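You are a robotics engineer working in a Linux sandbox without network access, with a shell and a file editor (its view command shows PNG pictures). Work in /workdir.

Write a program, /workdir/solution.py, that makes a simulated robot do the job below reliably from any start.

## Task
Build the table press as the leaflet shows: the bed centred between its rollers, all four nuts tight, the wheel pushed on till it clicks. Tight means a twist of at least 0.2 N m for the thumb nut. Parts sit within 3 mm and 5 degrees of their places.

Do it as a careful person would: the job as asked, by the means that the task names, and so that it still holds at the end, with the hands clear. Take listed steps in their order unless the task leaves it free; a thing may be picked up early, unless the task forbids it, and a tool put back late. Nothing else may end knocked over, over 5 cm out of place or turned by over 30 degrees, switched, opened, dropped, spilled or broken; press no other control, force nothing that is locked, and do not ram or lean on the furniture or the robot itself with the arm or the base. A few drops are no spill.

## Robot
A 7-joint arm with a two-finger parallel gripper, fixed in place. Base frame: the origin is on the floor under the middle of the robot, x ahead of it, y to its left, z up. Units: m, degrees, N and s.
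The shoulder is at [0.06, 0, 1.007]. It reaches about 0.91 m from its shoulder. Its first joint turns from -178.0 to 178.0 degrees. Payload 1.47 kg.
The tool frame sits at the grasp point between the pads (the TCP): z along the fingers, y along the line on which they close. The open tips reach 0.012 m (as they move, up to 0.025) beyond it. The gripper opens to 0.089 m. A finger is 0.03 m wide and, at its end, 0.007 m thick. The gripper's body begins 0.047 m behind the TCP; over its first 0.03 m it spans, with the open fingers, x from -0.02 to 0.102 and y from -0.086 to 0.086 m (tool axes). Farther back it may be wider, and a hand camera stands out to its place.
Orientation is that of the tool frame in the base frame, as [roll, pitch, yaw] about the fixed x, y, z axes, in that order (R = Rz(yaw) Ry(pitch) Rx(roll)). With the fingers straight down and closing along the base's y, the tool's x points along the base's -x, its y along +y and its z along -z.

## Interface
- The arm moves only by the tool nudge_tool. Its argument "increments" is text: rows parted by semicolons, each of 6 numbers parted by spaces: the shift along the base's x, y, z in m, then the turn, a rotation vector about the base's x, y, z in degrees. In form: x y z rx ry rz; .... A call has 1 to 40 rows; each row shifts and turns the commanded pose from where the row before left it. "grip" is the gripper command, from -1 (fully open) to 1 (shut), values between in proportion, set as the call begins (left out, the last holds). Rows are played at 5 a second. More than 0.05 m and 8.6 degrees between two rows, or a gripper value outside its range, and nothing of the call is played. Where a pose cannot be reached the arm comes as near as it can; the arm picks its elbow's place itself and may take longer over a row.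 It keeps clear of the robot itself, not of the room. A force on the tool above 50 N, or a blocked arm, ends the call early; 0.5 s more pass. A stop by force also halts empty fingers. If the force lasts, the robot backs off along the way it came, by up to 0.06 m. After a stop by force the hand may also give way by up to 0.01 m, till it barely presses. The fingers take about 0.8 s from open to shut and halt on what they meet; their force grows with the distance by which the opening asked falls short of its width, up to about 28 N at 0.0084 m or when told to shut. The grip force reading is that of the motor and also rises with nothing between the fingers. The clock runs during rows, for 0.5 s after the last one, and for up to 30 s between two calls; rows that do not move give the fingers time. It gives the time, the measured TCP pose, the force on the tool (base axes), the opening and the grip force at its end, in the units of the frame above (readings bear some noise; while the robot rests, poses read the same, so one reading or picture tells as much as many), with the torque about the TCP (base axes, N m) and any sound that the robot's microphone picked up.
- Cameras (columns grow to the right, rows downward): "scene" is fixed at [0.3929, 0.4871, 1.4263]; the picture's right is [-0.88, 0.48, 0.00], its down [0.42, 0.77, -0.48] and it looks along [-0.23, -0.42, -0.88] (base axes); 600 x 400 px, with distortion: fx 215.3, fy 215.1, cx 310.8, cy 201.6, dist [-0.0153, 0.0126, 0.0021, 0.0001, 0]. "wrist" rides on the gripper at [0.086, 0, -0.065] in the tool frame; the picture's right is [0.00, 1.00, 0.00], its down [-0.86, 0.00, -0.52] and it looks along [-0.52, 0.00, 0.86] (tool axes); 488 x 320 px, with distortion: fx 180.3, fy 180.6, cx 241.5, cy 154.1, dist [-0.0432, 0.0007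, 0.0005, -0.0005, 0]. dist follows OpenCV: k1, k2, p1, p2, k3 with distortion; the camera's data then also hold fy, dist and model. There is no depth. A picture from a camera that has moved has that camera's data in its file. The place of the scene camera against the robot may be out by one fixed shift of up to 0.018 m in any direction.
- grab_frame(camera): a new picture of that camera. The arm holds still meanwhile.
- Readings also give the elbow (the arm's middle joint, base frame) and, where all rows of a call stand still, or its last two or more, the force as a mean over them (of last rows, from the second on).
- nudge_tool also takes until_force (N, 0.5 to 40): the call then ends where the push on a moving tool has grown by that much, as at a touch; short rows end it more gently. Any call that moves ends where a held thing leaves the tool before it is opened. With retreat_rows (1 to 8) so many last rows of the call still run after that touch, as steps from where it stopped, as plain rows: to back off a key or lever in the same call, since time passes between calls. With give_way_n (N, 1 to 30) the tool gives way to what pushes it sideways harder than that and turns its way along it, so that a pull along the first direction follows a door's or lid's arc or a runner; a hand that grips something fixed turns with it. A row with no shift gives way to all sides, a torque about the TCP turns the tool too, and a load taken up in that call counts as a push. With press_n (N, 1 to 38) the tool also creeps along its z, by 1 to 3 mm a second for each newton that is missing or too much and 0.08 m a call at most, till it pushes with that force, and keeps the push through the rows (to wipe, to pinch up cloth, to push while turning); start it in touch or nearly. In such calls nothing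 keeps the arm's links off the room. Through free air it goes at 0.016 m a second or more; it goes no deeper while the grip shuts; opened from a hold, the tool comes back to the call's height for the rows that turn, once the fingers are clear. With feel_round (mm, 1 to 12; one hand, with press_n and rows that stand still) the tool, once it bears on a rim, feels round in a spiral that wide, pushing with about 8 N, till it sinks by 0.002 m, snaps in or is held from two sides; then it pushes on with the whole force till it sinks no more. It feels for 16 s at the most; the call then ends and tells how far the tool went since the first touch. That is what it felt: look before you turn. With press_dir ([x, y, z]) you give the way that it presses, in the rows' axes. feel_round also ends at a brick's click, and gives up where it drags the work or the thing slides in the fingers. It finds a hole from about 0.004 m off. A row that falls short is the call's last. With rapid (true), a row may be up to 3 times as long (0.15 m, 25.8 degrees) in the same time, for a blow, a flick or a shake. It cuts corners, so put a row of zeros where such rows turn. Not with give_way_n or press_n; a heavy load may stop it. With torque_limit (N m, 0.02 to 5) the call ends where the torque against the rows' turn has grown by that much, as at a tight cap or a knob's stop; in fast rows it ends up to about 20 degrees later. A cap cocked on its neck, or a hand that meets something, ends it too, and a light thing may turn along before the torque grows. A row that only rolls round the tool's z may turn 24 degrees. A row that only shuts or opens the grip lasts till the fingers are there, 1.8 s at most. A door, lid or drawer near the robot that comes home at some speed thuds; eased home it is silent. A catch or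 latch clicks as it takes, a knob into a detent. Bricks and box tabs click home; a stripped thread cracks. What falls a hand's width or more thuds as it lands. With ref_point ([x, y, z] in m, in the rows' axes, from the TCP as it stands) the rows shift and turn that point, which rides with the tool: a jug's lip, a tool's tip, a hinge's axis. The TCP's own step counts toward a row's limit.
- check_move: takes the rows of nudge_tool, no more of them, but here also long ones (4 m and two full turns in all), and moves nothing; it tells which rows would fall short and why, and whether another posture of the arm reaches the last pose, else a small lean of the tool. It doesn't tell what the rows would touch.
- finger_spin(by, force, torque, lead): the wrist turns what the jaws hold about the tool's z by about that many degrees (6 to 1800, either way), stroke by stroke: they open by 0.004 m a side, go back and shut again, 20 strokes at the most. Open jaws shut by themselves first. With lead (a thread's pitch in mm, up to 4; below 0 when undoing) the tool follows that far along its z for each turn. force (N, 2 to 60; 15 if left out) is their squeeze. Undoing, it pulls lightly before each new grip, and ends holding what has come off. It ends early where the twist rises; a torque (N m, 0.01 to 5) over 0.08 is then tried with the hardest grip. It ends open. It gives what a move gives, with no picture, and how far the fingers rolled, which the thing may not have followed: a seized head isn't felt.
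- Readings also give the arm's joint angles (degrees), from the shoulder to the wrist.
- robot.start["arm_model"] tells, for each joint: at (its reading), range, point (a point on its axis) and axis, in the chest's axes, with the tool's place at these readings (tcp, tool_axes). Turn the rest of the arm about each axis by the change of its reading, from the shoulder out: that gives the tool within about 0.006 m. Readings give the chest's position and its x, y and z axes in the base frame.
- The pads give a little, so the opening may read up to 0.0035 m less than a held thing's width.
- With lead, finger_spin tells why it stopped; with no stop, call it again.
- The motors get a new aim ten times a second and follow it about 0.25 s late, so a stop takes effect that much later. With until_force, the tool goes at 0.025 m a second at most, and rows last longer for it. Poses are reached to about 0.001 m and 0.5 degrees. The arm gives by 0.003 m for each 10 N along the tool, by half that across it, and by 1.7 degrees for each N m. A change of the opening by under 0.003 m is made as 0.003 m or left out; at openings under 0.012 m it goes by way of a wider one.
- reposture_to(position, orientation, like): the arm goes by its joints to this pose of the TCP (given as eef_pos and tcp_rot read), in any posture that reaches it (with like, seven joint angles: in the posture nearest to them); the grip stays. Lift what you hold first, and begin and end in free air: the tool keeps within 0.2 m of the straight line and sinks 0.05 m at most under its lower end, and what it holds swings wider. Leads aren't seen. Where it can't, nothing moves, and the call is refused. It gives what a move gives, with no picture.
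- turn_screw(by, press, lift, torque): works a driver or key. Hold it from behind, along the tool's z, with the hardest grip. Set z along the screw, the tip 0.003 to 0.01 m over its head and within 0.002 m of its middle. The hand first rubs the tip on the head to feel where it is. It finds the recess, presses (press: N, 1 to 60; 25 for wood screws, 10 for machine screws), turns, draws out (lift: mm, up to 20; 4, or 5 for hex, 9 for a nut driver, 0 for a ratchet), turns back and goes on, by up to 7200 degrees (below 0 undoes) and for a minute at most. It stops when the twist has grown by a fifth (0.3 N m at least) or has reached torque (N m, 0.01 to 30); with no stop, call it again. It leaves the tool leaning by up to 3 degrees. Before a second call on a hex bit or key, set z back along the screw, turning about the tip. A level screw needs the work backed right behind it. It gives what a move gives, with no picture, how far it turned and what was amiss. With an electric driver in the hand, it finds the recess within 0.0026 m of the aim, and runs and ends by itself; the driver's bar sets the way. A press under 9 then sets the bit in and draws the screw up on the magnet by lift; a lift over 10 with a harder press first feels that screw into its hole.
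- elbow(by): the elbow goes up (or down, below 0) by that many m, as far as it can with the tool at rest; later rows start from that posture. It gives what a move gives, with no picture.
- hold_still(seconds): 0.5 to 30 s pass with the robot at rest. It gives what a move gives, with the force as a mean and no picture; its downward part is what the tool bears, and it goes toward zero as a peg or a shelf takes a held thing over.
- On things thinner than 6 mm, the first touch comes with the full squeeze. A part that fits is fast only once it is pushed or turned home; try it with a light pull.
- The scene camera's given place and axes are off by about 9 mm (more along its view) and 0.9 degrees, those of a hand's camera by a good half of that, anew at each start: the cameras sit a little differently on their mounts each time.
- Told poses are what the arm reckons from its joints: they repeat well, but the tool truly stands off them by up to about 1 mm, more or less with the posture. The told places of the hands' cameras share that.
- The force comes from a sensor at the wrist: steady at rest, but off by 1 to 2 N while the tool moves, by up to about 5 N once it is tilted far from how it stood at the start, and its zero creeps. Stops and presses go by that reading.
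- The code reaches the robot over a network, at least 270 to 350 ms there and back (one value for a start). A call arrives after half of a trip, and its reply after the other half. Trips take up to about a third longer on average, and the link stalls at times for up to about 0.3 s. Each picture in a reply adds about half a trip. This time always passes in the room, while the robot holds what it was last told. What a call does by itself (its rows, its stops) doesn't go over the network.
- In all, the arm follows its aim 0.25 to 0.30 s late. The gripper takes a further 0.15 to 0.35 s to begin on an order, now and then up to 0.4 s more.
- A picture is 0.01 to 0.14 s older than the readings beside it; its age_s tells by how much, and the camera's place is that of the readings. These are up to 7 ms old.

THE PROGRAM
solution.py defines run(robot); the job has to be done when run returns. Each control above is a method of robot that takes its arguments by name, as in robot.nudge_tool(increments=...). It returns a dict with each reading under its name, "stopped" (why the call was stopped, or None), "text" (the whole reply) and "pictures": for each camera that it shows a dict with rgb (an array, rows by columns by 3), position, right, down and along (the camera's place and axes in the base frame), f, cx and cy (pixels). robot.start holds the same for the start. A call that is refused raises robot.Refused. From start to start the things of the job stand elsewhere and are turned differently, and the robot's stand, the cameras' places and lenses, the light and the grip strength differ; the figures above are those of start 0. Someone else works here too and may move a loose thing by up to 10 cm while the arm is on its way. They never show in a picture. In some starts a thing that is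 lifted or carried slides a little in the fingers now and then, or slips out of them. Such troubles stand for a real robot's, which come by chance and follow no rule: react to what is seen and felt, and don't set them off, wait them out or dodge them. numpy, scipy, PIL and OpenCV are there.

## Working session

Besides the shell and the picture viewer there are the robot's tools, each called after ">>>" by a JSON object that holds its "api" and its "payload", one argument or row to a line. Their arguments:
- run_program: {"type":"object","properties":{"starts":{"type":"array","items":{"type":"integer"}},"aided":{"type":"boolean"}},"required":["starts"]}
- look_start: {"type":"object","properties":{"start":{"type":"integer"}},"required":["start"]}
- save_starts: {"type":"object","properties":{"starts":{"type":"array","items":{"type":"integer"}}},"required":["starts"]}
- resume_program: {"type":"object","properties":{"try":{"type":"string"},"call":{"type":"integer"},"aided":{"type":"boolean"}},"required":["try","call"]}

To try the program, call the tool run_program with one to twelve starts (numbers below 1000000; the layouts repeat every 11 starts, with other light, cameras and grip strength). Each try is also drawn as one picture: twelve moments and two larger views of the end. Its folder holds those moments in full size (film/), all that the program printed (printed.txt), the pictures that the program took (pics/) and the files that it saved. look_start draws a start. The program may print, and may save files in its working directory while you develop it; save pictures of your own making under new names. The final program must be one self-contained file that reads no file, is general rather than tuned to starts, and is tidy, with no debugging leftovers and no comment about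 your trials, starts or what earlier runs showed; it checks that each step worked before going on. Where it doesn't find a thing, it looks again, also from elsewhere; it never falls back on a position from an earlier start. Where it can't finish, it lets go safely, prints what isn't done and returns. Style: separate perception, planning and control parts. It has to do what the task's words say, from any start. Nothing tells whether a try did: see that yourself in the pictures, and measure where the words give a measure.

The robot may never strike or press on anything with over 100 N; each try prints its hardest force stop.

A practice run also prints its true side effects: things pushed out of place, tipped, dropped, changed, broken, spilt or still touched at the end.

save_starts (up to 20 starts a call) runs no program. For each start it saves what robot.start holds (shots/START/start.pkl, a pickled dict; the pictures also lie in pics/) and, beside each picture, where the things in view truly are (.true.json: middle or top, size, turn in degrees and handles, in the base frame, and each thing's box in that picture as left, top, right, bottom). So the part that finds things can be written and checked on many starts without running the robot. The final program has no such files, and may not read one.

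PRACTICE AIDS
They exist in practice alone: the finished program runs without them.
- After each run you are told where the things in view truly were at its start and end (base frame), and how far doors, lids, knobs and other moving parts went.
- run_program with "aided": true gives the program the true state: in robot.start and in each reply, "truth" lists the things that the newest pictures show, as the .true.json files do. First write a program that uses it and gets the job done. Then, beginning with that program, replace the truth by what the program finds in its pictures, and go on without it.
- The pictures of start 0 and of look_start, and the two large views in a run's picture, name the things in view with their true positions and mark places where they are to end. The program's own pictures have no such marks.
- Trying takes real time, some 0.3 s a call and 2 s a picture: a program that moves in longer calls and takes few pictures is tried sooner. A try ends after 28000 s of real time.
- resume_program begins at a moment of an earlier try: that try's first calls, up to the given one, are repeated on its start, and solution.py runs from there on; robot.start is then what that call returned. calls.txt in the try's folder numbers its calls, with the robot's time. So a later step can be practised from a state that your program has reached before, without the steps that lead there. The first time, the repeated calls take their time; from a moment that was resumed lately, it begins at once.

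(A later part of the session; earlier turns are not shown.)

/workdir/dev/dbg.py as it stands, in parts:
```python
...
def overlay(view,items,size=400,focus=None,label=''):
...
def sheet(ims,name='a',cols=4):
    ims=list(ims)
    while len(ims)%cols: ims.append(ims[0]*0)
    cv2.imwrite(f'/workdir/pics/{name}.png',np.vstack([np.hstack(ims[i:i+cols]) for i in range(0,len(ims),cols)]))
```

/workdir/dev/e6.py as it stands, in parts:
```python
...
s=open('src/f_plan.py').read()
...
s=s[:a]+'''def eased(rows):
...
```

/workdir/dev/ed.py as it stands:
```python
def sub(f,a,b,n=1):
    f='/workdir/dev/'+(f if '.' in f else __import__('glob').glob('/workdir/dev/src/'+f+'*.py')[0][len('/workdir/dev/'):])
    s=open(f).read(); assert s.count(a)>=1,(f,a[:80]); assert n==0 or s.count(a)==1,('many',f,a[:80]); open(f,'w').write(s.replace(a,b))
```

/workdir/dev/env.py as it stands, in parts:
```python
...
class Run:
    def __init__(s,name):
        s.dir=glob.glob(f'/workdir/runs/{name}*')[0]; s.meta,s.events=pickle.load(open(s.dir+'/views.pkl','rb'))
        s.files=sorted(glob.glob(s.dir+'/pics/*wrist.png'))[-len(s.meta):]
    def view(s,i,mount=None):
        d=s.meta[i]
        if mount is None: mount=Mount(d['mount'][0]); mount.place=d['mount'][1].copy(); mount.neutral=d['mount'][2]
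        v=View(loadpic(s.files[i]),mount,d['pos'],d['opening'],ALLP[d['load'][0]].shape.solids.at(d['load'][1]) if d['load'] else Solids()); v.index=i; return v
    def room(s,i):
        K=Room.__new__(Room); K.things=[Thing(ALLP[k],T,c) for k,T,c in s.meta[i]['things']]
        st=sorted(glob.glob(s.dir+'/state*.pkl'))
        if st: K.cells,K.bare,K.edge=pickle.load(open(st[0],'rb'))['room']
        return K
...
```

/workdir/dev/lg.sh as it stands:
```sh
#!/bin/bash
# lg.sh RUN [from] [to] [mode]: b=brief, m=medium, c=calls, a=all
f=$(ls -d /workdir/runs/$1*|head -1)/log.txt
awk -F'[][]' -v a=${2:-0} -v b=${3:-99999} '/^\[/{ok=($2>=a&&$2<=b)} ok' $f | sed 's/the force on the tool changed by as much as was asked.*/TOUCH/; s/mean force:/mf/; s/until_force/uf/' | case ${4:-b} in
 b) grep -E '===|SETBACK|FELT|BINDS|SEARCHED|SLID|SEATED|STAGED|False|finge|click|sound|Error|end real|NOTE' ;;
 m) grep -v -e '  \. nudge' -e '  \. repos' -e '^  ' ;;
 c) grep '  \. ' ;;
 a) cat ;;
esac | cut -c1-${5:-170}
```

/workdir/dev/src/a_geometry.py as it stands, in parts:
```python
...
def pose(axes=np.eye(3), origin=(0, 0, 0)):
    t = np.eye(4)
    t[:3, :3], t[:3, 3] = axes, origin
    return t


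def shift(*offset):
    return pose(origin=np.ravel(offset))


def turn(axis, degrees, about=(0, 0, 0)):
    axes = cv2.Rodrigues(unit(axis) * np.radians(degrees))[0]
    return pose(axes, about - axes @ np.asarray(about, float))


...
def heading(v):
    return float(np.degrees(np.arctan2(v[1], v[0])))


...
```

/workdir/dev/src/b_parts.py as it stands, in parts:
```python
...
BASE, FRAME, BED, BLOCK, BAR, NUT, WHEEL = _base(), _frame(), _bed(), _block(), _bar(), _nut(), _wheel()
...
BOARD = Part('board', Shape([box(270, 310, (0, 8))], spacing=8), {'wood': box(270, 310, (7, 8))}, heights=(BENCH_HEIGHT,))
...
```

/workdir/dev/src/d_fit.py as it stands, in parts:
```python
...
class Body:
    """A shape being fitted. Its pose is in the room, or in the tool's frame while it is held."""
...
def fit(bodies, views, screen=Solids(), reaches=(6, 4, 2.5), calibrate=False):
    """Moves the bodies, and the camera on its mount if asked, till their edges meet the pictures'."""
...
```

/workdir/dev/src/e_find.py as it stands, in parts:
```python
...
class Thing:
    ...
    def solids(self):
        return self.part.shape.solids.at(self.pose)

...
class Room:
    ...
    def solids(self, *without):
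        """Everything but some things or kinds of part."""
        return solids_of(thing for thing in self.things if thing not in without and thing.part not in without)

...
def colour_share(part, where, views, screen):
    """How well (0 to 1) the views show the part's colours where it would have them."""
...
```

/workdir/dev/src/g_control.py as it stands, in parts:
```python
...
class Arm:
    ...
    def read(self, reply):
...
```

```bash
cd /workdir/dev; for s in 32 25; do echo "--- $s"; ./lg.sh 022_start$s 0 9999 b 210 | grep -v '=== seat' | sed 's/F \[.*j7 [-0-9]* //' | cut -c1-200 ; done
```

```text
--- 32
[0] === survey
[75] SEATED side frame [-0.4  0.3  1.3] ang 0.5
[111] SEATED side frame [-0.3  0.7  1.4] ang 0.3
[146] SEATED bare roller [-0.8  1.3  0.7] ang 0.4
[185] NOTE bed [ 0.5 -0.5  0.5]
[185] SEATED bed [ 0.5 -0.5  0.5] ang 0.6
[219] SEATED felted roller [-0.1  0.9  1.8] ang 0.5
[248] FELT True after 2 taps; shift in tool [-0.22 -0.35  3.  ]
[258] SEATED bearing block [-0.1 -0.4  0.3] ang 1.3
[265] plan bearing block STAGED cost 1.2 w22 tip [ 7.  0. 12.] lean 23/22 11.0s
[311] FELT True after 2 taps; shift in tool [-0.53  0.76  3.3 ]
[321] SEATED bearing block [0.1 0.1 1. ] ang 0.6
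[356] SEATED bridge bar [0.1 0.6 0.8] ang 0.9
[392] SEATED bridge bar [-0.1  0.5  0.2] ang 1.1
[418]   . finge 1 {'by': 1800, 'force': 15, 'torque': 0.35, 'lead': np.float64(1.6)} t1177 [539.9 303.7 889.1] mf [-0.17, -0.18, 0.23] | fingers roll
[419]   . finge 1 {'by': 1800, 'force': 15, 'torque': 0.35, 'lead': np.float64(1.6)} t1240 [539.9 303.8 886.4] mf [-0.58, -0.42, 0.53] | fingers roll
[420]   . finge 1 {'by': 1800, 'force': 15, 'torque': 0.35, 'lead': np.float64(1.6)} t1277 [539.1 303.7 885.8] mf [-0.36, -0.14, 0.48] | fingers rolled:
[426] SEATED thumb nut [-0.3 -0.2  0.6] ang 1.6
[452]   . finge 1 {'by': 1800, 'force': 15, 'torque': 0.35, 'lead': np.float64(1.6)} t1422 [481.6 242.7 889.9] mf [-0.19, -0.56, 0.64] | fingers rolled
[453]   . finge 1 {'by': 1800, 'force': 15, 'torque': 0.35, 'lead': np.float64(1.6)} t1484 [482.2 243.2 887. ] mf [-0.24, -0.32, 0.86] | fingers rolled
[454]   . finge 1 {'by': 1800, 'force': 15, 'torque': 0.35, 'lead': np.float64(1.6)} t1521 [481.6 244.4 886. ] mf [0.03, -0.72, 0.85] | fingers rolled:
[460] SEATED thumb nut [-0.3 -0.1  0.3] ang 1.4
[487]   . finge 1 {'by': 1800, 'force': 15, 'torque': 0.35, 'lead': np.float64(1.6)} t1664 [445.1 395.2 889. ] mf [0.2, -0.45, 0.94] | fingers rolled: 1
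[488]   . finge 1 {'by': 1800, 'force': 15, 'torque': 0.35, 'lead': np.float64(1.6)} t1727 [444.9 394.9 885.9] mf [0.71, -0.15, 0.83] | fingers rolled: 
[489]   . finge 1 {'by': 1800, 'force': 15, 'torque': 0.35, 'lead': np.float64(1.6)} t1761 [444.5 394.9 885.6] mf [0.14, -0.65, 1.12] | fingers rolled: 
[495] SEATED thumb nut [0.  0.1 1. ] ang 0.1
[525]   . finge 1 {'by': 1800, 'force': 15, 'torque': 0.35, 'lead': np.float64(1.6)} t1928 [386.6 333.9 890. ] mf [-0.25, -0.71, 0.88] | fingers rolled: 
[526]   . finge 1 {'by': 1800, 'force': 15, 'torque': 0.35, 'lead': np.float64(1.6)} t1990 [386.8 334.6 887.4] mf [-0.19, -0.49, 0.76] | fingers rolle
[527]   . finge 1 {'by': 1800, 'force': 15, 'torque': 0.35, 'lead': np.float64(1.6)} t2053 [386.9 334.2 885.5] mf [-0.32, -0.06, 0.79] | fingers rolle
[528]   . finge 1 {'by': 1800, 'force': 15, 'torque': 0.35, 'lead': np.float64(1.6)} t2074 [386.6 334.2 885.6] mf [-0.45, -0.43, 0.8] | fingers rolled
[534] SEATED thumb nut [-0.1  0.1  0.8] ang 0.7
[574] SEATED star wheel [-1.3  0.8 -0.5] ang 0.3
[574] === finish
[578] NOTE bed [ 0.3 -0.6 -1. ]
[579] end real 2761s cpu 138s
--- 25
[0] === survey
[69] NOTE drag [-45.  -0.  -0.  -0.   0.  27.]
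[79] SEATED side frame [-0.3 -0.5  0.9] ang 0.1
[99] held v31 sup 0.75 n 184 SLID d [-1.36 -0.34  4.31] [0.3  0.48 0.38]
[105] BINDS
[108] BINDS
[120] SEATED side frame [ 0.2 -0.2  1.1] ang 0.3
[155] SEATED bare roller [ 1.1 -0.1 -0.1] ang 0.2
[194] NOTE bed [-0.2  0.6  0.1]
[194] SEATED bed [-0.2  0.6  0.1] ang 0.7
[228] SEATED felted roller [ 1.2 -0.7  0.8] ang 0.2
[264] SEATED bearing block [ 0.2 -0.2  0.3] ang 2.4
[300] SEATED bearing block [ 0.5 -0.1  0.2] ang 2.1
[307] plan bridge bar STAGED cost 2.1 w26 tip [  2. -12.  13.] lean 0/0 12.0s
[351] BINDS
[354] BINDS
[365] SEATED bridge bar [ 0.2 -0.6  0.2] ang 0.3
[399] SEATED bridge bar [ 0.2 -0.4  0.1] ang 0.1
[425]   . finge 1 {'by': 1800, 'force': 15, 'torque': 0.35, 'lead': np.float64(1.6)} t1248 [439.7 381.3 892.9] mf [-0.42, 0.38, 0.97] | fingers rolled:
[426]   . finge 1 {'by': 1800, 'force': 15, 'torque': 0.35, 'lead': np.float64(1.6)} t1310 [439.7 381.  890. ] mf [-0.24, 0.36, 1.2] | fingers rolled: 
[427]   . finge 1 {'by': 1800, 'force': 15, 'torque': 0.35, 'lead': np.float64(1.6)} t1370 [439.7 381.1 887.7] mf [-0.15, 0.08, 1.18] | fingers rolled:
[428]   . finge 1 {'by': 1800, 'force': 15, 'torque': 0.35, 'lead': np.float64(1.6)} t1386 [440.1 381.6 887.7] mf [0.1, 0.28, 1.35] | fingers rolled: 43.0
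[434] SEATED thumb nut [0.5 0.1 0.6] ang 0.4
[460]   . finge 1 {'by': 1800, 'force': 15, 'torque': 0.35, 'lead': np.float64(1.6)} t1528 [520.2 357.1 894.2] mf [-0.25, 0.1, 1.65] | fingers rolled:
[461]   . finge 1 {'by': 1800, 'force': 15, 'torque': 0.35, 'lead': np.float64(1.6)} t1592 [520.1 356.7 891.5] mf [-0.19, -0.14, 1.33] | fingers roll
[462]   . finge 1 {'by': 1800, 'force': 15, 'torque': 0.35, 'lead': np.float64(1.6)} t1628 [519.7 356.9 889.7] mf [-0.38, -0.27, 1.15] | fingers rolled:
[468] SEATED thumb nut [0.5 0.1 0.6] ang 0.5
[495]   . finge 1 {'by': 1800, 'force': 15, 'torque': 0.35, 'lead': np.float64(1.6)} t1776 [401.4 255.5 891.5] mf [-0.17, -0.15, 1.0] | fingers rolled
[496]   . finge 1 {'by': 1800, 'force': 15, 'torque': 0.35, 'lead': np.float64(1.6)} t1838 [401.  255.  887.4] mf [-0.54, -0.13, 0.99] | fingers rolle
[497]   . finge 1 {'by': 1800, 'force': 15, 'torque': 0.35, 'lead': np.float64(1.6)} t1883 [401.4 255.7 886.9] mf [-0.77, -0.07, 0.94] | fingers rolled
[503] SEATED thumb nut [ 0.3 -0.   0.6] ang 1.0
[529]   . finge 1 {'by': 1800, 'force': 15, 'torque': 0.35, 'lead': np.float64(1.6)} t2031 [481.  230.2 891.5] mf [-1.1, -0.11, 0.47] | fingers rolled:
[530]   . finge 1 {'by': 1800, 'force': 15, 'torque': 0.35, 'lead': np.float64(1.6)} t2094 [482.  231.  887.9] mf [-0.78, 0.25, 0.6] | fingers rolled: 
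[531]   . finge 1 {'by': 1800, 'force': 15, 'torque': 0.35, 'lead': np.float64(1.6)} t2139 [481.8 230.6 887.1] mf [-0.94, -0.11, 0.5] | fingers rolled:
[537] SEATED thumb nut [0.3 0.1 0.6] ang 0.7
[579] SEATED star wheel [0.5 0.1 0.7] ang 0.3
[579] === finish
[583] NOTE bed [-0.2 -0.2 -0.9]
[584] end real 2839s cpu 163s
```

```bash
cd /workdir/dev; ./lg.sh 022_start28 0 9999 b 150 | grep -v -e finge -e '=== seat [0-9] ' | tail -32; n=$(grep -n '=== seat 13' /workdir/runs/022_start28/log.txt | cut -d: -f1); tail -n +$n /workdir/runs/022_start28/log.txt | head -40 | cut -c1-200
```

```text
[211] NOTE bed [0.3 0.1 0.2]
[211] SEATED bed [0.3 0.1 0.2] ang 0.5
[233] held v59 sup 0.68 n 171 SLID d [-0.36 -0.11  3.25] [ 0.01  1.14 -0.07]
[245] SEATED felted roller [-0.6  0.6  1.7] ang 0.2
[276] FELT True after 2 taps; shift in tool [-0.04 -0.28  3.33]
[278] BINDS
[282] BINDS
[293] SEATED bearing block [-0.   0.2  1. ] ang 1.1
[333] SEATED bearing block [ 0.  -0.2  1. ] ang 3.5
[367] SEATED bridge bar [0.4 0.9 0.1] ang 1.4
[393] BINDS
[396] BINDS
[407] SEATED bridge bar [ 0.1  0.2 -0.3] ang 0.6
[441] SEATED thumb nut [0.4 0.  0.8] ang 1.6
[441] === seat 10 thumb nut real 1471s cpu 121s
[478] SEATED thumb nut [-0.1  0.3  0.5] ang 1.9
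[478] === seat 11 thumb nut real 1926s cpu 126s
[512] SEATED thumb nut [0.4 0.7 0.7] ang 2.2
[512] === seat 12 thumb nut real 2340s cpu 130s
[548] SEATED thumb nut [0.2 0.7 0.8] ang 0.9
[548] === seat 13 star wheel real 2686s cpu 135s
[555] plan star wheel STAGED cost 0.6 w28 tip [ 0.  0. 13.] lean 0/0 4.8s
[617] SEARCHED star wheel [540.76 298.98 910.32] -> star wheel [634.3  342.24 757.29]
[631] SETBACK no grasp suits the star wheel
[646] SETBACK no grasp suits the star wheel
[662] SETBACK no grasp suits the star wheel
[677] SETBACK no grasp suits the star wheel
[692] SETBACK no grasp suits the star wheel
[707] SETBACK no grasp suits the star wheel
[708] SETBACK 7 tries in a row have failed
[708] Error Traceback (most recent call last):
[708] end real 3032s cpu 170s
[548] === seat 13 star wheel real 2686s cpu 135s
[549]   . nudge 18 {} t2171 [660.  164.4 917.1] F [ 0.3  0.3 -0.4] M [-0.07  0.01 -0.02] w88.9 j3 2 j7 -90 
[550]   . nudge 5 {'until_force': 12} t2174 [659.9 164.4 853.7] F [ 0.3  0.  -0.3] M [-0.03  0.03 -0.01] w88.9 j3 3 j7 -90 
[552]   . nudge 36 {'until_force': 12} t2183 [644.1 184.5 854.1] F [-0.1  0.  -0.5] M [-0.02 -0.04 -0.02] w88.9 j3 -24 j7 51 
[554]   . nudge 17 {'until_force': 12} t2188 [667.2 153.1 850.7] F [-0.5 -0.9 -0.1] M [ 0.09 -0.08 -0.05] w88.9 j3 -23 j7 90 
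[555] recognise star wheel True v134,135,136 score 0.57 at [654.93 177.93 764.  ] up [-0. -0.  1.] moved [ 0.36  1.25 -0.33]
[555] plan star wheel STAGED cost 0.6 w28 tip [ 0.  0. 13.] lean 0/0 4.8s
[556]   . nudge 1 {'grip': 0.19} t2196 [667.2 153.1 850.6] F [-0.6 -0.9 -0.1] M [ 0.1  -0.1  -0.07] w36.1 j3 -23 j7 90 mean force: [-0.56, -0.9, -0.04]
[557]   . nudge 22 {'until_force': 12} t2201 [654.7 177.9 836.1] F [-0.1 -0.2 -0.7] M [ 0.   -0.03 -0.01] w36.1 j3 -20 j7 30 
[558] still_there v137 [-0.18 -0.24 -0.16 -0.13 -0.1   0.  ]
[559]   . nudge 3 {'until_force': 6} t2204 [654.  178.4 815.1] F [ 0.   0.1 -0.6] M [-0.02 -0.02 -0.02] w36.1 j3 -20 j7 29 
[560]   . nudge 16 {'until_force': 5} t2208 [654.9 178.7 785.5] F [ 0.3  0.2 -0.4] M [-0.05  0.04 -0.01] w36.1 j3 -20 j7 28 
[561]   . nudge 1 {'grip': 1.0} t2209 [655.  178.7 785.4] F [ 0.4  0.1 -0.6] M [-0.05  0.04 -0.01] w28.1 j3 -20 j7 28 mean force: [0.23, -0.04, -0.57]
[562]   . nudge 4 {} t2211 [655.  178.7 785.4] F [ 0.2 -0.2 -0.7] M [-0.01  0.01  0.  ] w28.1 j3 -20 j7 28 mean force: [0.27, -0.11, -0.59]
[563]   . nudge 9 {'until_force': 20} t2214 [655.2 178.2 815.6] F [-0.2  0.2 -1.4] M [-0.05 -0.05 -0.02] w28.1 j3 -21 j7 29 
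[564] held v138 sup 0.75 n 162  d [-0.4  -0.04 -0.62] [ 0.05 -0.37 -0.19]
[565]   . nudge 8 {} t2217 [654.6 178.4 943. ] F [ 0.1  0.  -1.6] M [-0.03 -0.02 -0.02] w28.1 j3 -22 j7 31 
[566]   . nudge 28 {} t2224 [660.3 -99.7 942.6] F [ 0.2  0.3 -1.4] M [-0.05  0.02 -0.01] w28.1 j3 -10 j7 -103 
[567]   . nudge 8 {'until_force': 12} t2230 [660.1 -99.9 812.8] F [ 0.4  0.2 -1.4] M [-0.06  0.04 -0.01] w28.1 j3 -8 j7 -104 
[568]   . nudge 3 {'until_force': 5} t2232 [659.8 -99.7 795.3] F [ 0.2  0.1 -1.5] M [-0.03  0.01 -0.02] w28.1 j3 -8 j7 -104 
[569]   . nudge 34 {'until_force': 3} t2237 [659.7 -99.3 777.4] F [ 0.3  0.2 -0.4] M [-0.09  0.02  0.01] w28.1 j3 -8 j7 -104 stopped in row 22: the force on the tool changed by as much as was asked; t
[570]   . nudge 1 {'grip': 0.165} t2239 [659.7 -99.3 777.4] F [ 0.1  0.4 -0.7] M [-0.07 -0.01  0.  ] w37.2 j3 -8 j7 -104 mean force: [0.11, 0.34, -0.65]
[571]   . nudge 11 {'until_force': 12} t2242 [ 659.8 -100.9  828. ] F [ 0.1  0.3 -0.2] M [-0.06  0.   -0.02] w37.2 j3 -8 j7 -103 
[572]   . nudge 5 {'until_force': 12} t2244 [ 659.3 -113.2  845.1] F [ 0.3  0.3 -0.6] M [-0.06  0.03  0.  ] w37.2 j3 -10 j7 -95 
[573]   . nudge 1 {'grip': -1.0} t2246 [ 659.3 -113.1  844.9] F [ 0.1  0.4 -0.5] M [-0.08 -0.01  0.  ] w88.9 j3 -10 j7 -95 mean force: [0.29, 0.38, -0.63]
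[575]   . nudge 36 {'until_force': 12} t2255 [653.3 -87.3 844.8] F [ 0.4  0.1 -0.4] M [-0.03  0.05 -0.01] w88.9 j3 -36 j7 45 
[577]   . nudge 17 {'until_force': 12} t2260 [ 659.8 -126.4  842.9] F [-0.7 -0.9 -0.3] M [ 0.13 -0.11 -0.04] w88.9 j3 -36 j7 84 
[578] recognise star wheel True v139,140,141 score 0.65 at [659.7  -99.02 756.34] up [-0. -0.  1.] moved [ 0.    0.43 -0.02]
[578] plan star wheel final cost 4.7 w28 tip [  0. -10.  20.] lean 68/26 0.8s
[579]   . nudge 1 {'grip': 0.19} t2264 [ 660.1 -126.3  843.2] F [-0.5 -0.7  0. ] M [ 0.07 -0.08 -0.04] w36.5 j3 -36 j7 85 mean force: [-0.44, -0.82, -0.04]
[580]   . nudge 7 {} t2266 [ 660.2 -126.2  938.2] F [-0.5 -0.9 -0.3] M [ 0.11 -0.08 -0.04] w36.5 j3 -37 j7 91 
[581]   . nudge 26 {'until_force': 12} t2275 [659.2 -39.5 931.7] F [ 2.1  0.8 -2.6] M [-0.4   0.09 -0.31] w36.5 j3 -61 j7 106 
[582]   . repos 1 {} t2278 [659.2 -39.7 972.4] F [ 1.9  0.8 -2.1] M [-0.33  0.08 -0.3 ] w36.5 j3 -1 j7 123 
[583]   . nudge 9 {'until_force': 12} t2286 [659.8 -39.7 787.9] F [ 2.   0.6 -2.1] M [-0.31  0.08 -0.3 ] w36.5 j3 -3 j7 137 
[584] still_there v142 [ 0.29 -0.23  0.24  0.04 -0.03 -0.18]
[585]   . nudge 3 {'until_force': 6} t2288 [659.3 -58.1 780.1] F [ 1.9  0.7 -2.4] M [-0.38  0.08 -0.29] w36.5 j3 -4 j7 137 
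[586]   . nudge 16 {'until_force': 5} t2292 [659.8 -85.8 770.4] F [ 2.   0.6 -2.3] M [-0.36  0.09 -0.31] w36.5 j3 -4 j7 138 
[587]   . nudge 1 {'grip': 1.0} t2294 [659.8 -85.7 770.5] F [ 2.3  0.8 -2.4] M [-0.39  0.1  -0.32] w28.1 j3 -4 j7 138 mean force: [2.17, 0.65, -2.37]
[588]   . nudge 4 {} t2296 [659.8 -85.7 770.5] F [ 2.3  0.7 -2.5] M [-0.38  0.09 -0.32] w28.1 j3 -4 j7 138 mean force: [2.27, 0.78, -2.4]
[589]   . nudge 9 {'until_force': 20} t2298 [659.3 -86.6 800. ] F [ 1.8  0.7 -3.6] M [-0.4   0.07 -0.29] w28.1 j3 -4 j7 136 
```

```bash
cd /workdir/dev; grep stock /workdir/runs/022_start24/log.txt; ./lg.sh 022_start24 0 9999 m 170 | sed -n '/=== seat 5/,$p' | grep -v -e follow -e refine -e held | head -50
```

```text
[19] stock True leaflet 0.58 [601 617] | base 0.63 [517 426] | board 0.79 [656 181] | board 0.43 [273 576] | bed 0.68 [282 567] | frame 0.48 [210 812] | frame 0.48 [ 82 708] | wheel 0.63 [771 210] | roller 0.52 [617 155] | roller 0.52 [561 113] | bar 0.57 [191 429] | bar 0.48 [413 532] | nut 0.79 [736 126] | nut 0.77 [677 161] | nut 0.76 [646 233] | nut 0.75 [699 287] | block 0.00 [798 450] | block 0.00 [630 378]
[232] === seat 5 bearing block real 705s cpu 83s
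[239] recognise bearing block True v62,63,64 score 0.55 at [629.74 375.02 751.38] up [-0.  1.  0.] moved [-0.47 -3.34  4.3 ]
[239] plan bearing block STAGED cost 1.0 w23 tip [ 0. -3. 14.] lean 15/15 71.5s
[243] still_there v65 [-0.29  0.03 -0.06 -0.07 -0.04 -0.  ]
[264] recognise bearing block True v67,68,69 score 0.53 at [416.1  227.42 751.05] up [ 0.  1. -0.] moved [ 0.17 -0.83 -0.67]
[264] plan bearing block STAGED cost 4.6 w23 tip [ 0. -1. 14.] lean 38/52 8.9s
[269] still_there v70 [-0.17 -0.04  0.01 -0.08 -0.02  0.02]
[291] recognise bearing block True v72,73,74 score 0.54 at [415.72 227.54 751.16] up [-0.  0.  1.] moved [-0.16 -1.03 -0.93]
[291] plan bearing block final cost 0.9 w23 tip [ 0. -0. 13.] lean 0/0 1.1s
[294] still_there v75 [ 0.01  0.29  0.19  0.07  0.05 -0.14]
[311] slid in True bearing block end off goal (base axes) [0.18 0.06 2.1 ] ang 0.4
[318] SEATED bearing block [-0.4 -0.7  0.1] ang 1.7
[318] === seat 6 bearing block real 953s cpu 153s
[325] recognise bearing block False v81,82,83 score -1.00 at [797.91 450.08 752.32] up [0. 0. 1.] moved [0. 0. 0.]
[339] recognise bearing block True v88,89,90 score 0.43 at [798.54 448.88 751.76] up [ 0. -0.  1.] moved [-1.79 -3.66  0.45]
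[339] SEARCHED bearing block [797.91 450.08 752.32] -> bearing block [798.54 448.88 751.76]
[345] recognise bearing block False v91,92,93 score 0.43 at [798.54 448.88 751.76] up [ 0. -0.  1.] moved [0. 0. 0.]
[359] recognise bearing block True v98,99,100 score 0.43 at [798.12 449.11 751.57] up [ 0. -0.  1.] moved [-2.45 -3.39  0.36]
[359] SEARCHED bearing block [798.54 448.88 751.76] -> bearing block [798.12 449.11 751.57]
[365] recognise bearing block False v101,102,103 score 0.43 at [798.12 449.11 751.57] up [ 0. -0.  1.] moved [0. 0. 0.]
[379] recognise bearing block True v108,109,110 score 0.47 at [798.28 449.07 751.58] up [ 0. -0.  1.] moved [-2.15 -3.3  -0.09]
[379] SEARCHED bearing block [798.12 449.11 751.57] -> bearing block [798.28 449.07 751.58]
[385] recognise bearing block False v111,112,113 score 0.47 at [798.28 449.07 751.58] up [ 0. -0.  1.] moved [0. 0. 0.]
[399] recognise bearing block True v118,119,120 score 0.44 at [798.24 449.31 751.58] up [-0. -0.  1.] moved [-2.31 -3.1   0.59]
[399] SEARCHED bearing block [798.28 449.07 751.58] -> bearing block [798.24 449.31 751.58]
[405] recognise bearing block False v121,122,123 score 0.44 at [798.24 449.31 751.58] up [-0. -0.  1.] moved [0. 0. 0.]
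[419] recognise bearing block False v128,129,130 score -0.41 at [800.34 452.47 750.97] up [ 1.    0.05 -0.06] moved [0. 0. 0.]
[447] recognise thumb nut False v140,141,142 score -0.57 at [840.59 132.31 757.53] up [ 0.96  0.12 -0.27] moved [0. 0. 0.]
[498] SETBACK the robot refused a move (it found no way there; nothing moved)
[499] SETBACK the arm fell short
[500] SETBACK the robot refused a move (it found no way there; nothing moved)
[501] SETBACK the arm fell short
[523] SETBACK the bearing block is not to be found
[564] recognise bearing block True v187,188,189 score 0.42 at [798.16 449.4  751.49] up [ 0. -0.  1.] moved [ 0.84  0.39 -4.75]
[564] SEARCHED bearing block [516.99 425.5  804.67] -> bearing block [798.16 449.4  751.49]
[570] recognise bearing block False v190,191,192 score 0.42 at [798.16 449.4  751.49] up [ 0. -0.  1.] moved [0. 0. 0.]
[584] recognise bearing block True v197,198,199 score 0.43 at [798.19 449.4  751.36] up [ 0. -0.  1.] moved [-2.01 -2.4  -1.33]
[584] SEARCHED bearing block [798.16 449.4  751.49] -> bearing block [798.19 449.4  751.36]
[590] recognise bearing block False v200,201,202 score 0.43 at [798.19 449.4  751.36] up [ 0. -0.  1.] moved [0. 0. 0.]
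[604] recognise bearing block True v207,208,209 score 0.43 at [798.17 449.22 751.59] up [ 0. -0.  1.] moved [-2.51 -3.01  0.1 ]
[604] SEARCHED bearing block [798.19 449.4  751.36] -> bearing block [798.17 449.22 751.59]
[610] recognise bearing block False v210,211,212 score 0.43 at [798.17 449.22 751.59] up [ 0. -0.  1.] moved [0. 0. 0.]
[624] recognise bearing block False v217,218,219 score -0.42 at [800.14 452.22 751.54] up [ 1.    0.06 -0.05] moved [0. 0. 0.]
[650] recognise thumb nut False v229,230,231 score -0.56 at [839.74 132.5  758.34] up [ 0.97  0.05 -0.22] moved [0. 0. 0.]
[699] SETBACK the robot refused a move (it found no way there; nothing moved)
[700] SETBACK the arm fell short
[701] SETBACK the robot refused a move (it found no way there; nothing moved)
[702] SETBACK the arm fell short
[724] SETBACK the bearing block is not to be found
[765] recognise thumb nut False v276,277,278 score -0.45 at [797.27 449.08 756.12] up [ 0.99 -0.04  0.11] moved [0. 0. 0.]
```

```bash
cd /workdir/dev; cat > t24.py <<'EOF'
exec(open('/workdir/dev/env.py').read())
R=Run('022_start24'); ims=[]
for idx in ([81,82,83],[88,89,90]):
    V=[R.view(i) for i in idx]; K=R.room(idx[0]); T=shift(0.7985,0.4485,0.74)@turn(Z,-42)
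    K.things=[t for t in K.things if np.linalg.norm(t.middle-T[:3,3])>0.03]; scr=K.solids(BOARD)
    b,=fit([Body(BLOCK.shape,T,(3,3,0.6,0.3,0.3,5))],V,scr,(4,2.5,2.5))
    print(idx,'sup %.2f n %d col %.2f'%(b.support,b.count,colour_share(BLOCK,b.pose,V,scr)),b.pose[:3,3]*1e3,heading(b.pose[:3,0]),[round(np.linalg.norm(v.eye-T[:3,3]),3) for v in V])
    ims+=[overlay(v,[(BLOCK.shape,b.pose)],300,label='v%d'%v.index) for v in V]
R=Run('022_start28'); n=len(R.meta); e=[e for e in R.events if e[0]=='rec'][-1]
ims+=[overlay(R.view(i),[(WHEEL.shape,e[2][0][1])],300,label='v%d'%i) for i in e[1]]
print(e[2][0][1])
sheet(ims,cols=3)
EOF
python3 t24.py; ./lg.sh 022_start28 589 632 m 190; cat src/d_fit.py
```

```text
[81, 82, 83] sup 0.12 n 497 col 0.03 [798.4682 449.5571 740.0763] -44.278876103419144 [np.float64(0.175), np.float64(0.225), np.float64(0.184)]
[88, 89, 90] sup 0.04 n 419 col 0.00 [800.0753 448.3134 739.9839] -48.56802761001095 [np.float64(0.177), np.float64(0.217), np.float64(0.168)]
[[-0.9665 -0.2566  0.0004  0.6343]
 [-0.2566  0.9665 -0.0036  0.3424]
 [ 0.0006 -0.0035 -1.      0.7738]
 [ 0.      0.      0.      1.    ]]
[590] held v143 sup 0.72 n 130  d [-0.37  0.01 -0.28] [-0.28  0.29 -0.14]
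[593] SETBACK the star wheel slipped out of the fingers
[617] recognise star wheel True v148,149,150 score 0.53 at [634.3  342.24 757.29] up [ 0. -0. -1.] moved [-0.23 -0.28 -0.58]
[617] SEARCHED star wheel [540.76 298.98 910.32] -> star wheel [634.3  342.24 757.29]
[622] follow v151,152 True [ 0.09 -0.38 -0.4   0.   -0.09  0.04] z 739.5
[631] recognise star wheel True v153,154,155 score 0.53 at [634.32 342.24 757.28] up [ 0. -0. -1.] moved [ 0.01  0.   -0.02]
[631] plan star wheel final None 2.5s
[631] SETBACK no grasp suits the star wheel


# ---- fitting shapes to edges ----

@dataclass(eq=False)
class Body:
    """A shape being fitted. Its pose is in the room, or in the tool's frame while it is held."""
    shape: Shape
    pose: np.ndarray
    play: tuple = (10, 10, 10, 20, 20, 20)      # how far it may be off: mm and degrees, in those same axes
    held: bool = False
    support: float = 0.0                        # the share of its outline that the pictures show
    count: int = 0                              # of so many outline points in view

    def __post_init__(self):
        self.expected = self.pose.copy()

    def pose_in(self, view):
        return view.tool @ self.pose if self.held else self.pose

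    def pull(self):
        """Normal equations that hold it near the expected pose; what is held swivels about the fingertips."""
        pivot = carry(inverse(self.expected), PADS) if self.held else self.shape.middle
        return pull_towards(self.pose, self.expected, self.play, self.shape.middle, pivot, self.expected[:3, :3])


def visible_lines(shape, where, view, screen, margin):
    """A shape's edge points that a view shows: places, pixels, normals in the picture, outline flags."""
    points, along, outline, _ = shape.seen_lines(carry(inverse(where), view.eye))
    points, along = carry(where, points), along @ where[:3, :3].T
    pixels = view.project(points)
    keep = np.flatnonzero(view.inside(pixels, margin))
    lifted = points[keep] + unit(view.eye - points[keep]) * 0.8 * MM
    keep = keep[~(screen + view.hand).hide(lifted, view.eye)]
    slope = view.project(points[keep] + along[keep] * 1e-5) - pixels[keep]
    return points[keep], pixels[keep], unit(slope)[:, ::-1] * [1, -1], outline[keep]


def pixel_gradient(view, points):
    """How the pixels of points change with their places: n x 2 x 3."""
    moved = view.project(points[:, None] + np.vstack([np.zeros(3), np.eye(3) * 1e-6]))
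    return np.swapaxes(moved[:, 1:] - moved[:, :1], 1, 2) / 1e-6


class EdgeMatch:
    """Edge points of one body in one view, each with the picture's edges that lie near it."""

    def __init__(self, body, view, screen, reach):
        self.body, self.view, where = body, view, body.pose_in(view)
        points, self.pixels, self.normals, self.outline = visible_lines(body.shape, where, view, screen, reach + 2)
        self.local = carry(inverse(where), points)
        self.offsets, strengths = edges_across(view, self.pixels, self.normals, reach)
        self.trust = np.clip((strengths - 0.012) / 0.04, 0, 1) * (0.7 + 0.3 * np.minimum(strengths / 0.15, 1))

    def misses(self, tolerance):
        """For each point, how far the likeliest edge is off (pixels) and how much that counts."""
        points = carry(self.body.pose_in(self.view), self.local)
        moved = ((self.view.project(points) - self.pixels) * self.normals).sum(1)
        miss = self.offsets - moved[:, None]
        weight = self.trust / (1 + (miss / tolerance) ** 2) ** 2
        rows, best = np.arange(len(miss)), weight.argmax(1)
        return points, miss[rows, best], weight[rows, best]

    def equations(self, tolerance):
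        """Normal equations over the body's motion and the mount's, each in its own axes."""
        points, miss, weight = self.misses(tolerance)
        weight = weight * np.where(self.outline, 1, 0.5) / max(1.0, tolerance / 2) ** 2
        gradient = np.einsum('ni,nij->nj', self.normals, pixel_gradient(self.view, points))
        where, camera = self.body.pose_in(self.view), self.view.camera
        lever = points - carry(where, self.body.shape.middle)
        rows = np.c_[gradient @ where[:3, :3], np.cross(lever, gradient) @ where[:3, :3],
                     -gradient @ camera[:3, :3], -np.cross(points - camera[:3, 3], gradient) @ camera[:3, :3],
                     gradient, miss]
        full = rows.T @ (rows * weight[:, None])
        sight = carry(where, self.body.shape.middle) - camera[:3, 3]
        size_error = 0.3 * np.linalg.norm(sight) / (self.view.focal[0] * self.body.shape.radius)
        doubt = np.eye(3) * (0.02 * MM if self.body.held else 0.25 * MM) ** 2 + np.outer(sight, sight) * size_error ** 2
        own = slice(12, 15)         # each view has an error of its own, from the arm and from blur
        full -= full[:, own] @ np.linalg.solve(full[own, own] + np.linalg.inv(doubt), full[own])
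        return full[:12, :12], full[:12, -1]


def pull_towards(current, expected, play, middle=np.zeros(3), pivot=np.zeros(3), axes=np.eye(3)):
    """Normal equations, over a motion about the middle, for a play that is given at a pivot and in other axes."""
    back = inverse(current) @ expected
    effect = np.block([[axes, -axes @ np.cross(np.eye(3), pivot - middle)], [np.zeros((3, 3)), axes]])
    weight = effect.T @ np.diag(1 / np.r_[np.array(play[:3]) * MM, np.radians(play[3:])] ** 2) @ effect
    return weight, weight @ np.r_[carry(back, middle) - middle, rotation_vector(back)]


def fit(bodies, views, screen=Solids(), reaches=(6, 4, 2.5), calibrate=False):
    """Moves the bodies, and the camera on its mount if asked, till their edges meet the pictures'."""
    mount, size = views[0].mount, 6 * len(bodies) + 6
    for reach in reaches:
        matches = []
        for (k, body), view in itertools.product(enumerate(bodies), views):
            others = joined(other.shape.solids.at(other.pose_in(view)) for other in bodies if other is not body)
            matches.append((k, EdgeMatch(body, view, screen + others + (Solids() if body.held else view.load), reach)))
        for tolerance in reach * np.array([0.7, 0.55, 0.4, 0.33]):
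            lhs, rhs = np.zeros((size, size)), np.zeros(size)
            for k, match in matches:
                index = np.r_[6 * k:6 * k + 6, size - 6:size]
                a, b = match.equations(tolerance)
                lhs[np.ix_(index, index)] += a
                rhs[index] += b
            pulls = [body.pull() for body in bodies] + [pull_towards(mount.place, mount.told, (4, 4, 4, 1, 1, 1))]
            for k, (a, b) in enumerate(pulls):
                lhs[6 * k:6 * k + 6, 6 * k:6 * k + 6] += a
                rhs[6 * k:6 * k + 6] += b
            free = size if calibrate else size - 6
            steps = np.linalg.solve(lhs[:free, :free], rhs[:free]).reshape(-1, 6)
            for body, step in zip(bodies, steps):
                body.pose = body.pose @ twist(step, body.shape.middle)
            if calibrate:
                mount.place = mount.place @ twist(steps[-1])
    for body in bodies:
        hits = np.concatenate([m.misses(1.6)[2][m.outline] for _, m in matches if m.body is body])
        body.count, body.support = len(hits), float(hits.sum() / (len(hits) + 8))
    return bodies


# ---- searching for a part's pose ----

def lying_poses(part, ups=None):
    """Every way in which a part can lie, with its middle over the origin and its underside at height zero."""
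    poses = []
    for up in ups or part.ups:
        lying = aligning(up, Z) @ shift(-part.shape.middle)
        lying = shift(0, 0, part.shape.solids.at(lying).extent(-Z)) @ lying
        period = 360 // sum(angle_of(t[:3, :3] @ up, up) < 1 for t in part.alike)
        if part.round_about is not None and abs(part.round_about @ up) > 0.9:
            period = 1
        poses += [turn(Z, yaw) @ lying for yaw in np.arange(0, period, 7.5)]
    return poses


def outline_scores(shape, where, offsets, views, screen, tolerance, held=False):
    """How well edges in the views run along the shape's outline, for each of many shifts of one pose."""
    total, weight = np.zeros(len(offsets)), 15.0
    for view in views:
        points, pixels, normals, outline = visible_lines(shape, where, view, screen if held else screen + view.load, 2)
        keep = np.flatnonzero(outline)
        keep = keep[::len(keep) // 90 + 1]
        if len(keep):
            blur = tolerance * view.focal[0] / np.linalg.norm(points.mean(0) - view.eye)
            places = pixels[keep] + np.einsum('nij,oj->oni', pixel_gradient(view, points[keep]), offsets)
            nx, ny = normals[keep].T
            total += (sample(view.edge_field(blur), places) * np.c_[nx * nx - ny * ny, 2 * nx * ny]).sum((1, 2))
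            weight += len(keep)
    return total / weight


def search(part, views, spot, window, screen=Solids(), ups=None, keep=4):
    """The likeliest poses of a part that lies within `window` of a spot, best first."""
    tolerance, heights = max(0.055 * part.shape.radius, 1.2 * MM), part.heights
    steps = spread(window + tolerance, max(1.2 * tolerance, window / 12))
    offsets = np.array([(x, y, h - heights[0]) for x in steps for y in steps for h in heights])
    start = shift(spot[0], spot[1], heights[0])
    found = []
    for lying in lying_poses(part, ups):
        scores = outline_scores(part.shape, start @ lying, offsets, views, screen, tolerance)
        found.append((scores.max(), shift(offsets[scores.argmax()]) @ start @ lying))
    distinct = []
    for _, where in sorted(found, key=lambda item: -item[0]):
        if len(distinct) < keep and not any(mismatch(part, where, other)[1] < 20 for other in distinct):
            distinct.append(where)
    return distinct


def nearest_alike(part, where, wanted):
    """The same placing of a part, described by the pose that is nearest to the wanted one."""
    options = [where @ t for t in part.alike]
    if part.round_about is not None:
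        options = [pose((aligning(wanted[:3, :3] @ part.round_about, t[:3, :3] @ part.round_about) @ wanted)[:3, :3], t[:3, 3])
                   for t in options]
    return min(options, key=lambda t: angle(t, wanted))


def mismatch(part, where, wanted):
    """How far (m, degrees) a part is from a pose."""
    where = nearest_alike(part, where, wanted)
    return float(np.linalg.norm(carry(where, part.shape.middle) - carry(wanted, part.shape.middle))), angle(where, wanted)
```

View /workdir/pics/a.png

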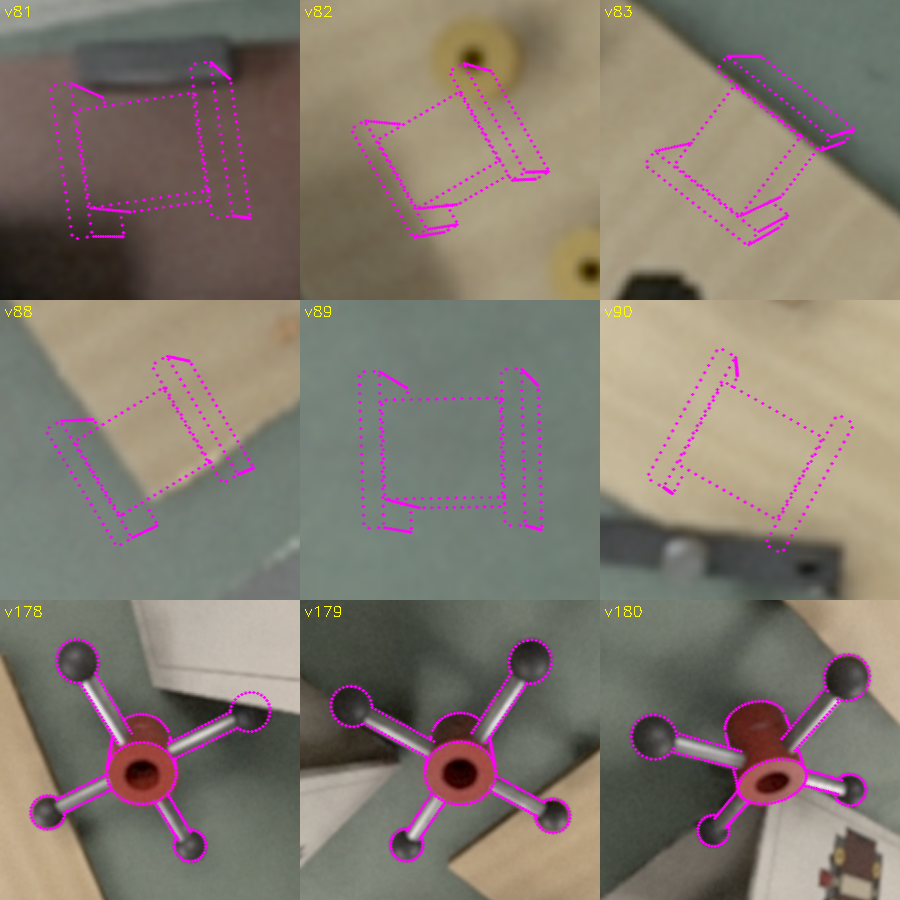

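```bash
cd /workdir/dev; ls /workdir/runs/022_start24/pics | grep png | wc -l; ls /workdir/runs/022_start24/pics | grep png | sed -n '1,3p;100,103p'; python3 - <<'EOF'
from ed import sub
sub('env.py',"s.files=sorted(glob.glob(s.dir+'/pics/*wrist.png'))[-len(s.meta):]","s.files=sorted(glob.glob(s.dir+'/pics/*wrist.png'),key=lambda f:int(os.path.basename(f).split('_')[0]))[-len(s.meta):]")
EOF
python3 - <<'EOF'
exec(open('/workdir/dev/env.py').read())
R=Run('022_start24'); print(len(R.meta),len(R.files),R.files[0],R.files[-1])
EOF
python3 t24.py | head -2; cat src/c_camera.py
```

```text
516
000_scene.png
000_wrist.png
003_wrist.png
1178_wrist.png
1180_wrist.png
1184_wrist.png
1191_wrist.png
514 514 /workdir/runs/022_start24/pics/003_wrist.png /workdir/runs/022_start24/pics/1437_wrist.png
[81, 82, 83] sup 0.46 n 526 col 0.78 [798.4655 449.1614 740.7994] -42.0247133050239 [np.float64(0.184), np.float64(0.233), np.float64(0.18)]
[88, 89, 90] sup 0.48 n 525 col 0.79 [798.5246 448.8895 740.9847] -42.17252955898312 [np.float64(0.178), np.float64(0.232), np.float64(0.182)]

# =============================================================================
# 2. Perception
# =============================================================================


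BENCH_TONE = np.array([-0.1, -0.13, 0.05])

# A colour is a range of brightness and a stretch of tints (log red/green, log green/blue) with a tolerance.
COLOURS = {
    'bench': ((-0.7, 0.6), (-0.14, 0.045), (-0.11, 0.06), 0.03),
    'grey': ((-0.3, 0.4), (-0.04, -0.07), (-0.03, -0.055), 0.03),
    'black': ((-3.0, -0.45), (-0.03, -0.07), (0.02, -0.01), 0.045),
    'steel': ((-0.3, 1.5), (-0.04, -0.09), (0.02, 0.03), 0.035),
    'felt': ((0.35, 1.5), (-0.01, 0.015), (0.04, 0.08), 0.03),
    'white': ((0.25, 1.5), (0.0, -0.02), (0.01, 0.01), 0.04),
    'wood': ((-0.6, 0.8), (0.12, 0.19), (0.16, 0.26), 0.05),
    'label': ((-0.8, 0.9), (0.06, 0.12), (0.3, 0.8), 0.07),
    'brown': ((-0.8, 0.7), (0.09, -0.04), (0.4, 0.12), 0.04),
    'brass': ((-1.3, 1.0), (0.16, 0.5), (0.27, 0.95), 0.08),
    'green': ((-1.3, 0.6), (-0.42, 0.22), (-0.62, 0.32), 0.08),
    'red': ((-1.2, 0.6), (0.75, 0.08), (1.15, 0.18), 0.14),
}


class Mount:
    """The wrist camera: its place on the hand, as told and as calibrated, and its white balance."""

    def __init__(self, told):
        self.told, self.place = told, told.copy()
        self.neutral = np.zeros(3)

    def balance(self, views):
        """Takes the brightest things as white at first, then settles on the tint and brightness of the bench top."""
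        tones = np.concatenate([view.tones[:view.size[1] // 2:3, ::3].reshape(-1, 3) for view in views])
        high, top = np.percentile(tones[:, 0], [95, 99.5])
        self.neutral = np.median(tones[(tones[:, 0] > high) & (tones[:, 0] < top)], axis=0)
        for tolerance in (0.06, 0.04, 0.03):
            bench = tones[np.linalg.norm((tones - self.neutral - BENCH_TONE)[:, 1:], axis=1) < tolerance]
            if len(bench) > 500:
                self.neutral = np.median(bench, axis=0) - BENCH_TONE


def camera_pose(picture):
    axes = Rotation.from_matrix(np.c_[picture['right'], picture['down'], picture['along']])
    return pose(axes.as_matrix(), picture['position'])


class View:
    """One picture of the wrist camera, with the hand and its load as they stood."""

    def __init__(self, picture, mount, position, opening, load=Solids()):
        self.mount = mount
        self.tool = pose((camera_pose(picture) @ inverse(mount.told))[:3, :3], position)
        self.hand, self.load = hand_in_view(opening).at(self.tool), load.at(self.tool)
        self.focal = np.array([picture['f'], picture['fy']])
        self.centre = np.array([picture['cx'], picture['cy']])
        self.distortion = np.array(picture['dist'], float)
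        self.rgb = np.asarray(picture['rgb'], np.float32)
        self.size = np.array(self.rgb.shape[1::-1])
        tone = cv2.GaussianBlur(self.rgb, (0, 0), 0.6)
        red, green, blue = np.moveaxis(np.log(tone + 40), -1, 0)
        self.contrast = np.dstack([(red + 2 * green + blue) / 4, 1.5 * (red - green), green - blue])
        red, green, blue = np.moveaxis(np.log(tone + 8), -1, 0)
        self.tones = np.dstack([(red + green + blue) / 3, red - green, green - blue])
        self._fields = {}

    def likeness(self, colour, pixels):
        """How well (0 to 1) some pixels match a colour."""
        (dark, bright), start, end, tolerance = COLOURS[colour]
        tones = sample(self.tones, pixels) - self.mount.neutral
        tint, stretch = tones[..., 1:] - start, np.subtract(end, start)
        off = tint - np.clip(tint @ stretch / (stretch @ stretch), 0, 1)[..., None] * stretch
        shade = tones[..., 0] - np.clip(tones[..., 0], dark, bright)
        return np.exp(-0.5 * ((off * off).sum(-1) / tolerance ** 2 + (shade / 0.12) ** 2))

    def past_hand(self, pixels):
        """Which pixels lie in the picture and look past the fingers."""
        if 'hand' not in self._fields:
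            grid = np.stack(np.meshgrid(*(np.arange(0, n + 4, 4) for n in self.size)), -1)
            hidden = (self.hand + self.load).grown(2 * MM).hide(self.eye + 0.3 * self.rays(grid), self.eye)
            self._fields['hand'] = hidden.reshape(grid.shape[:2]).astype(np.float32)
        return self.inside(pixels) & (sample(self._fields['hand'], pixels / 4) < 0.1)

    def edge_field(self, blur):
        """Edge directions as doubled angles, so that clutter cancels out, smeared by `blur` pixels."""
        if 0 not in self._fields:
            gx, gy = (cv2.Sobel(self.contrast, -1, k, 1 - k, scale=1 / 8) for k in (1, 0))
            doubled = np.dstack([(gx * gx - gy * gy).sum(-1), 2 * (gx * gy).sum(-1)])
            self._fields[0] = doubled / (np.linalg.norm(doubled, axis=-1, keepdims=True) + 0.035 ** 2)
        level = max(1, round(blur))
        if level not in self._fields:
            self._fields[level] = cv2.GaussianBlur(self._fields[0], (0, 0), 0.8 * level) * (1 + 0.25 * level)
        return self._fields[level]

    @property
    def camera(self):
        return self.tool @ self.mount.place

    @property
    def eye(self):
        return self.camera[:3, 3]

    def project(self, points):
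        local = carry(inverse(self.camera), points)
        flat = local[..., :2] / np.maximum(local[..., 2:], 1e-4)
        x, y = flat[..., 0], flat[..., 1]
        k1, k2, p1, p2, _ = self.distortion
        r2 = np.minimum(x * x + y * y, 4)
        bent = flat * (1 + k1 * r2 + k2 * r2 * r2)[..., None]
        bent += np.stack([2 * p1 * x * y + p2 * (r2 + 2 * np.minimum(x * x, 4)),
                          2 * p2 * x * y + p1 * (r2 + 2 * np.minimum(y * y, 4))], -1).clip(-0.05, 0.05)
        return bent * self.focal + self.centre

    def rays(self, pixels):
        matrix = np.array([[self.focal[0], 0, self.centre[0]], [0, self.focal[1], self.centre[1]], [0, 0, 1]])
        flat = cv2.undistortPoints(np.array(pixels, float).reshape(-1, 1, 2), matrix, self.distortion)[:, 0]
        return unit(np.c_[flat, np.ones(len(flat))]) @ self.camera[:3, :3].T

    def inside(self, pixels, margin=3):
        return ((pixels >= margin) & (pixels <= self.size - 1 - margin)).all(-1)


def sample(image, pixels):
    """The image's values at any array of (column, row) places."""
    flat = np.asarray(pixels, np.float32).reshape(-1, 2)
    padded = np.resize(flat, (len(flat) // 1024 + 1, 1024, 2))
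    values = cv2.remap(image, padded[..., 0], padded[..., 1], cv2.INTER_LINEAR, borderMode=cv2.BORDER_REPLICATE)
    return values.reshape(-1, *image.shape[2:])[:len(flat)].reshape(pixels.shape[:-1] + image.shape[2:])


def edges_across(view, pixels, normals, reach):
    """The three strongest edges across each line element: offsets in pixels, and strengths."""
    steps = np.arange(-reach - 1, reach + 1.01, 0.5)
    places = pixels[:, None] + steps[:, None] * normals[:, None]
    along = normals[:, None, ::-1] * [-1, 1]
    left, middle, right = (sample(view.contrast, places + k * along) for k in (-1, 0, 1))
    profile = (left + middle + right) / 3
    across = np.linalg.norm(profile[:, 2:] - profile[:, :-2], axis=-1)
    slanted = np.linalg.norm(right - left, axis=-1)[:, 1:-1] / 2
    before, here, after = across[:, :-2], across[:, 1:-1], across[:, 2:]
    strength = np.where((here > before) & (here >= after), np.maximum(here - slanted[:, 1:-1], 0), 0)
    offset = steps[2:-2] + 0.25 * (after - before) / np.maximum(2 * here - before - after, 1e-9)
    best = np.argsort(-strength, axis=1)[:, :3]
    return np.take_along_axis(offset, best, 1).clip(-reach, reach), np.take_along_axis(strength, best, 1)
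```

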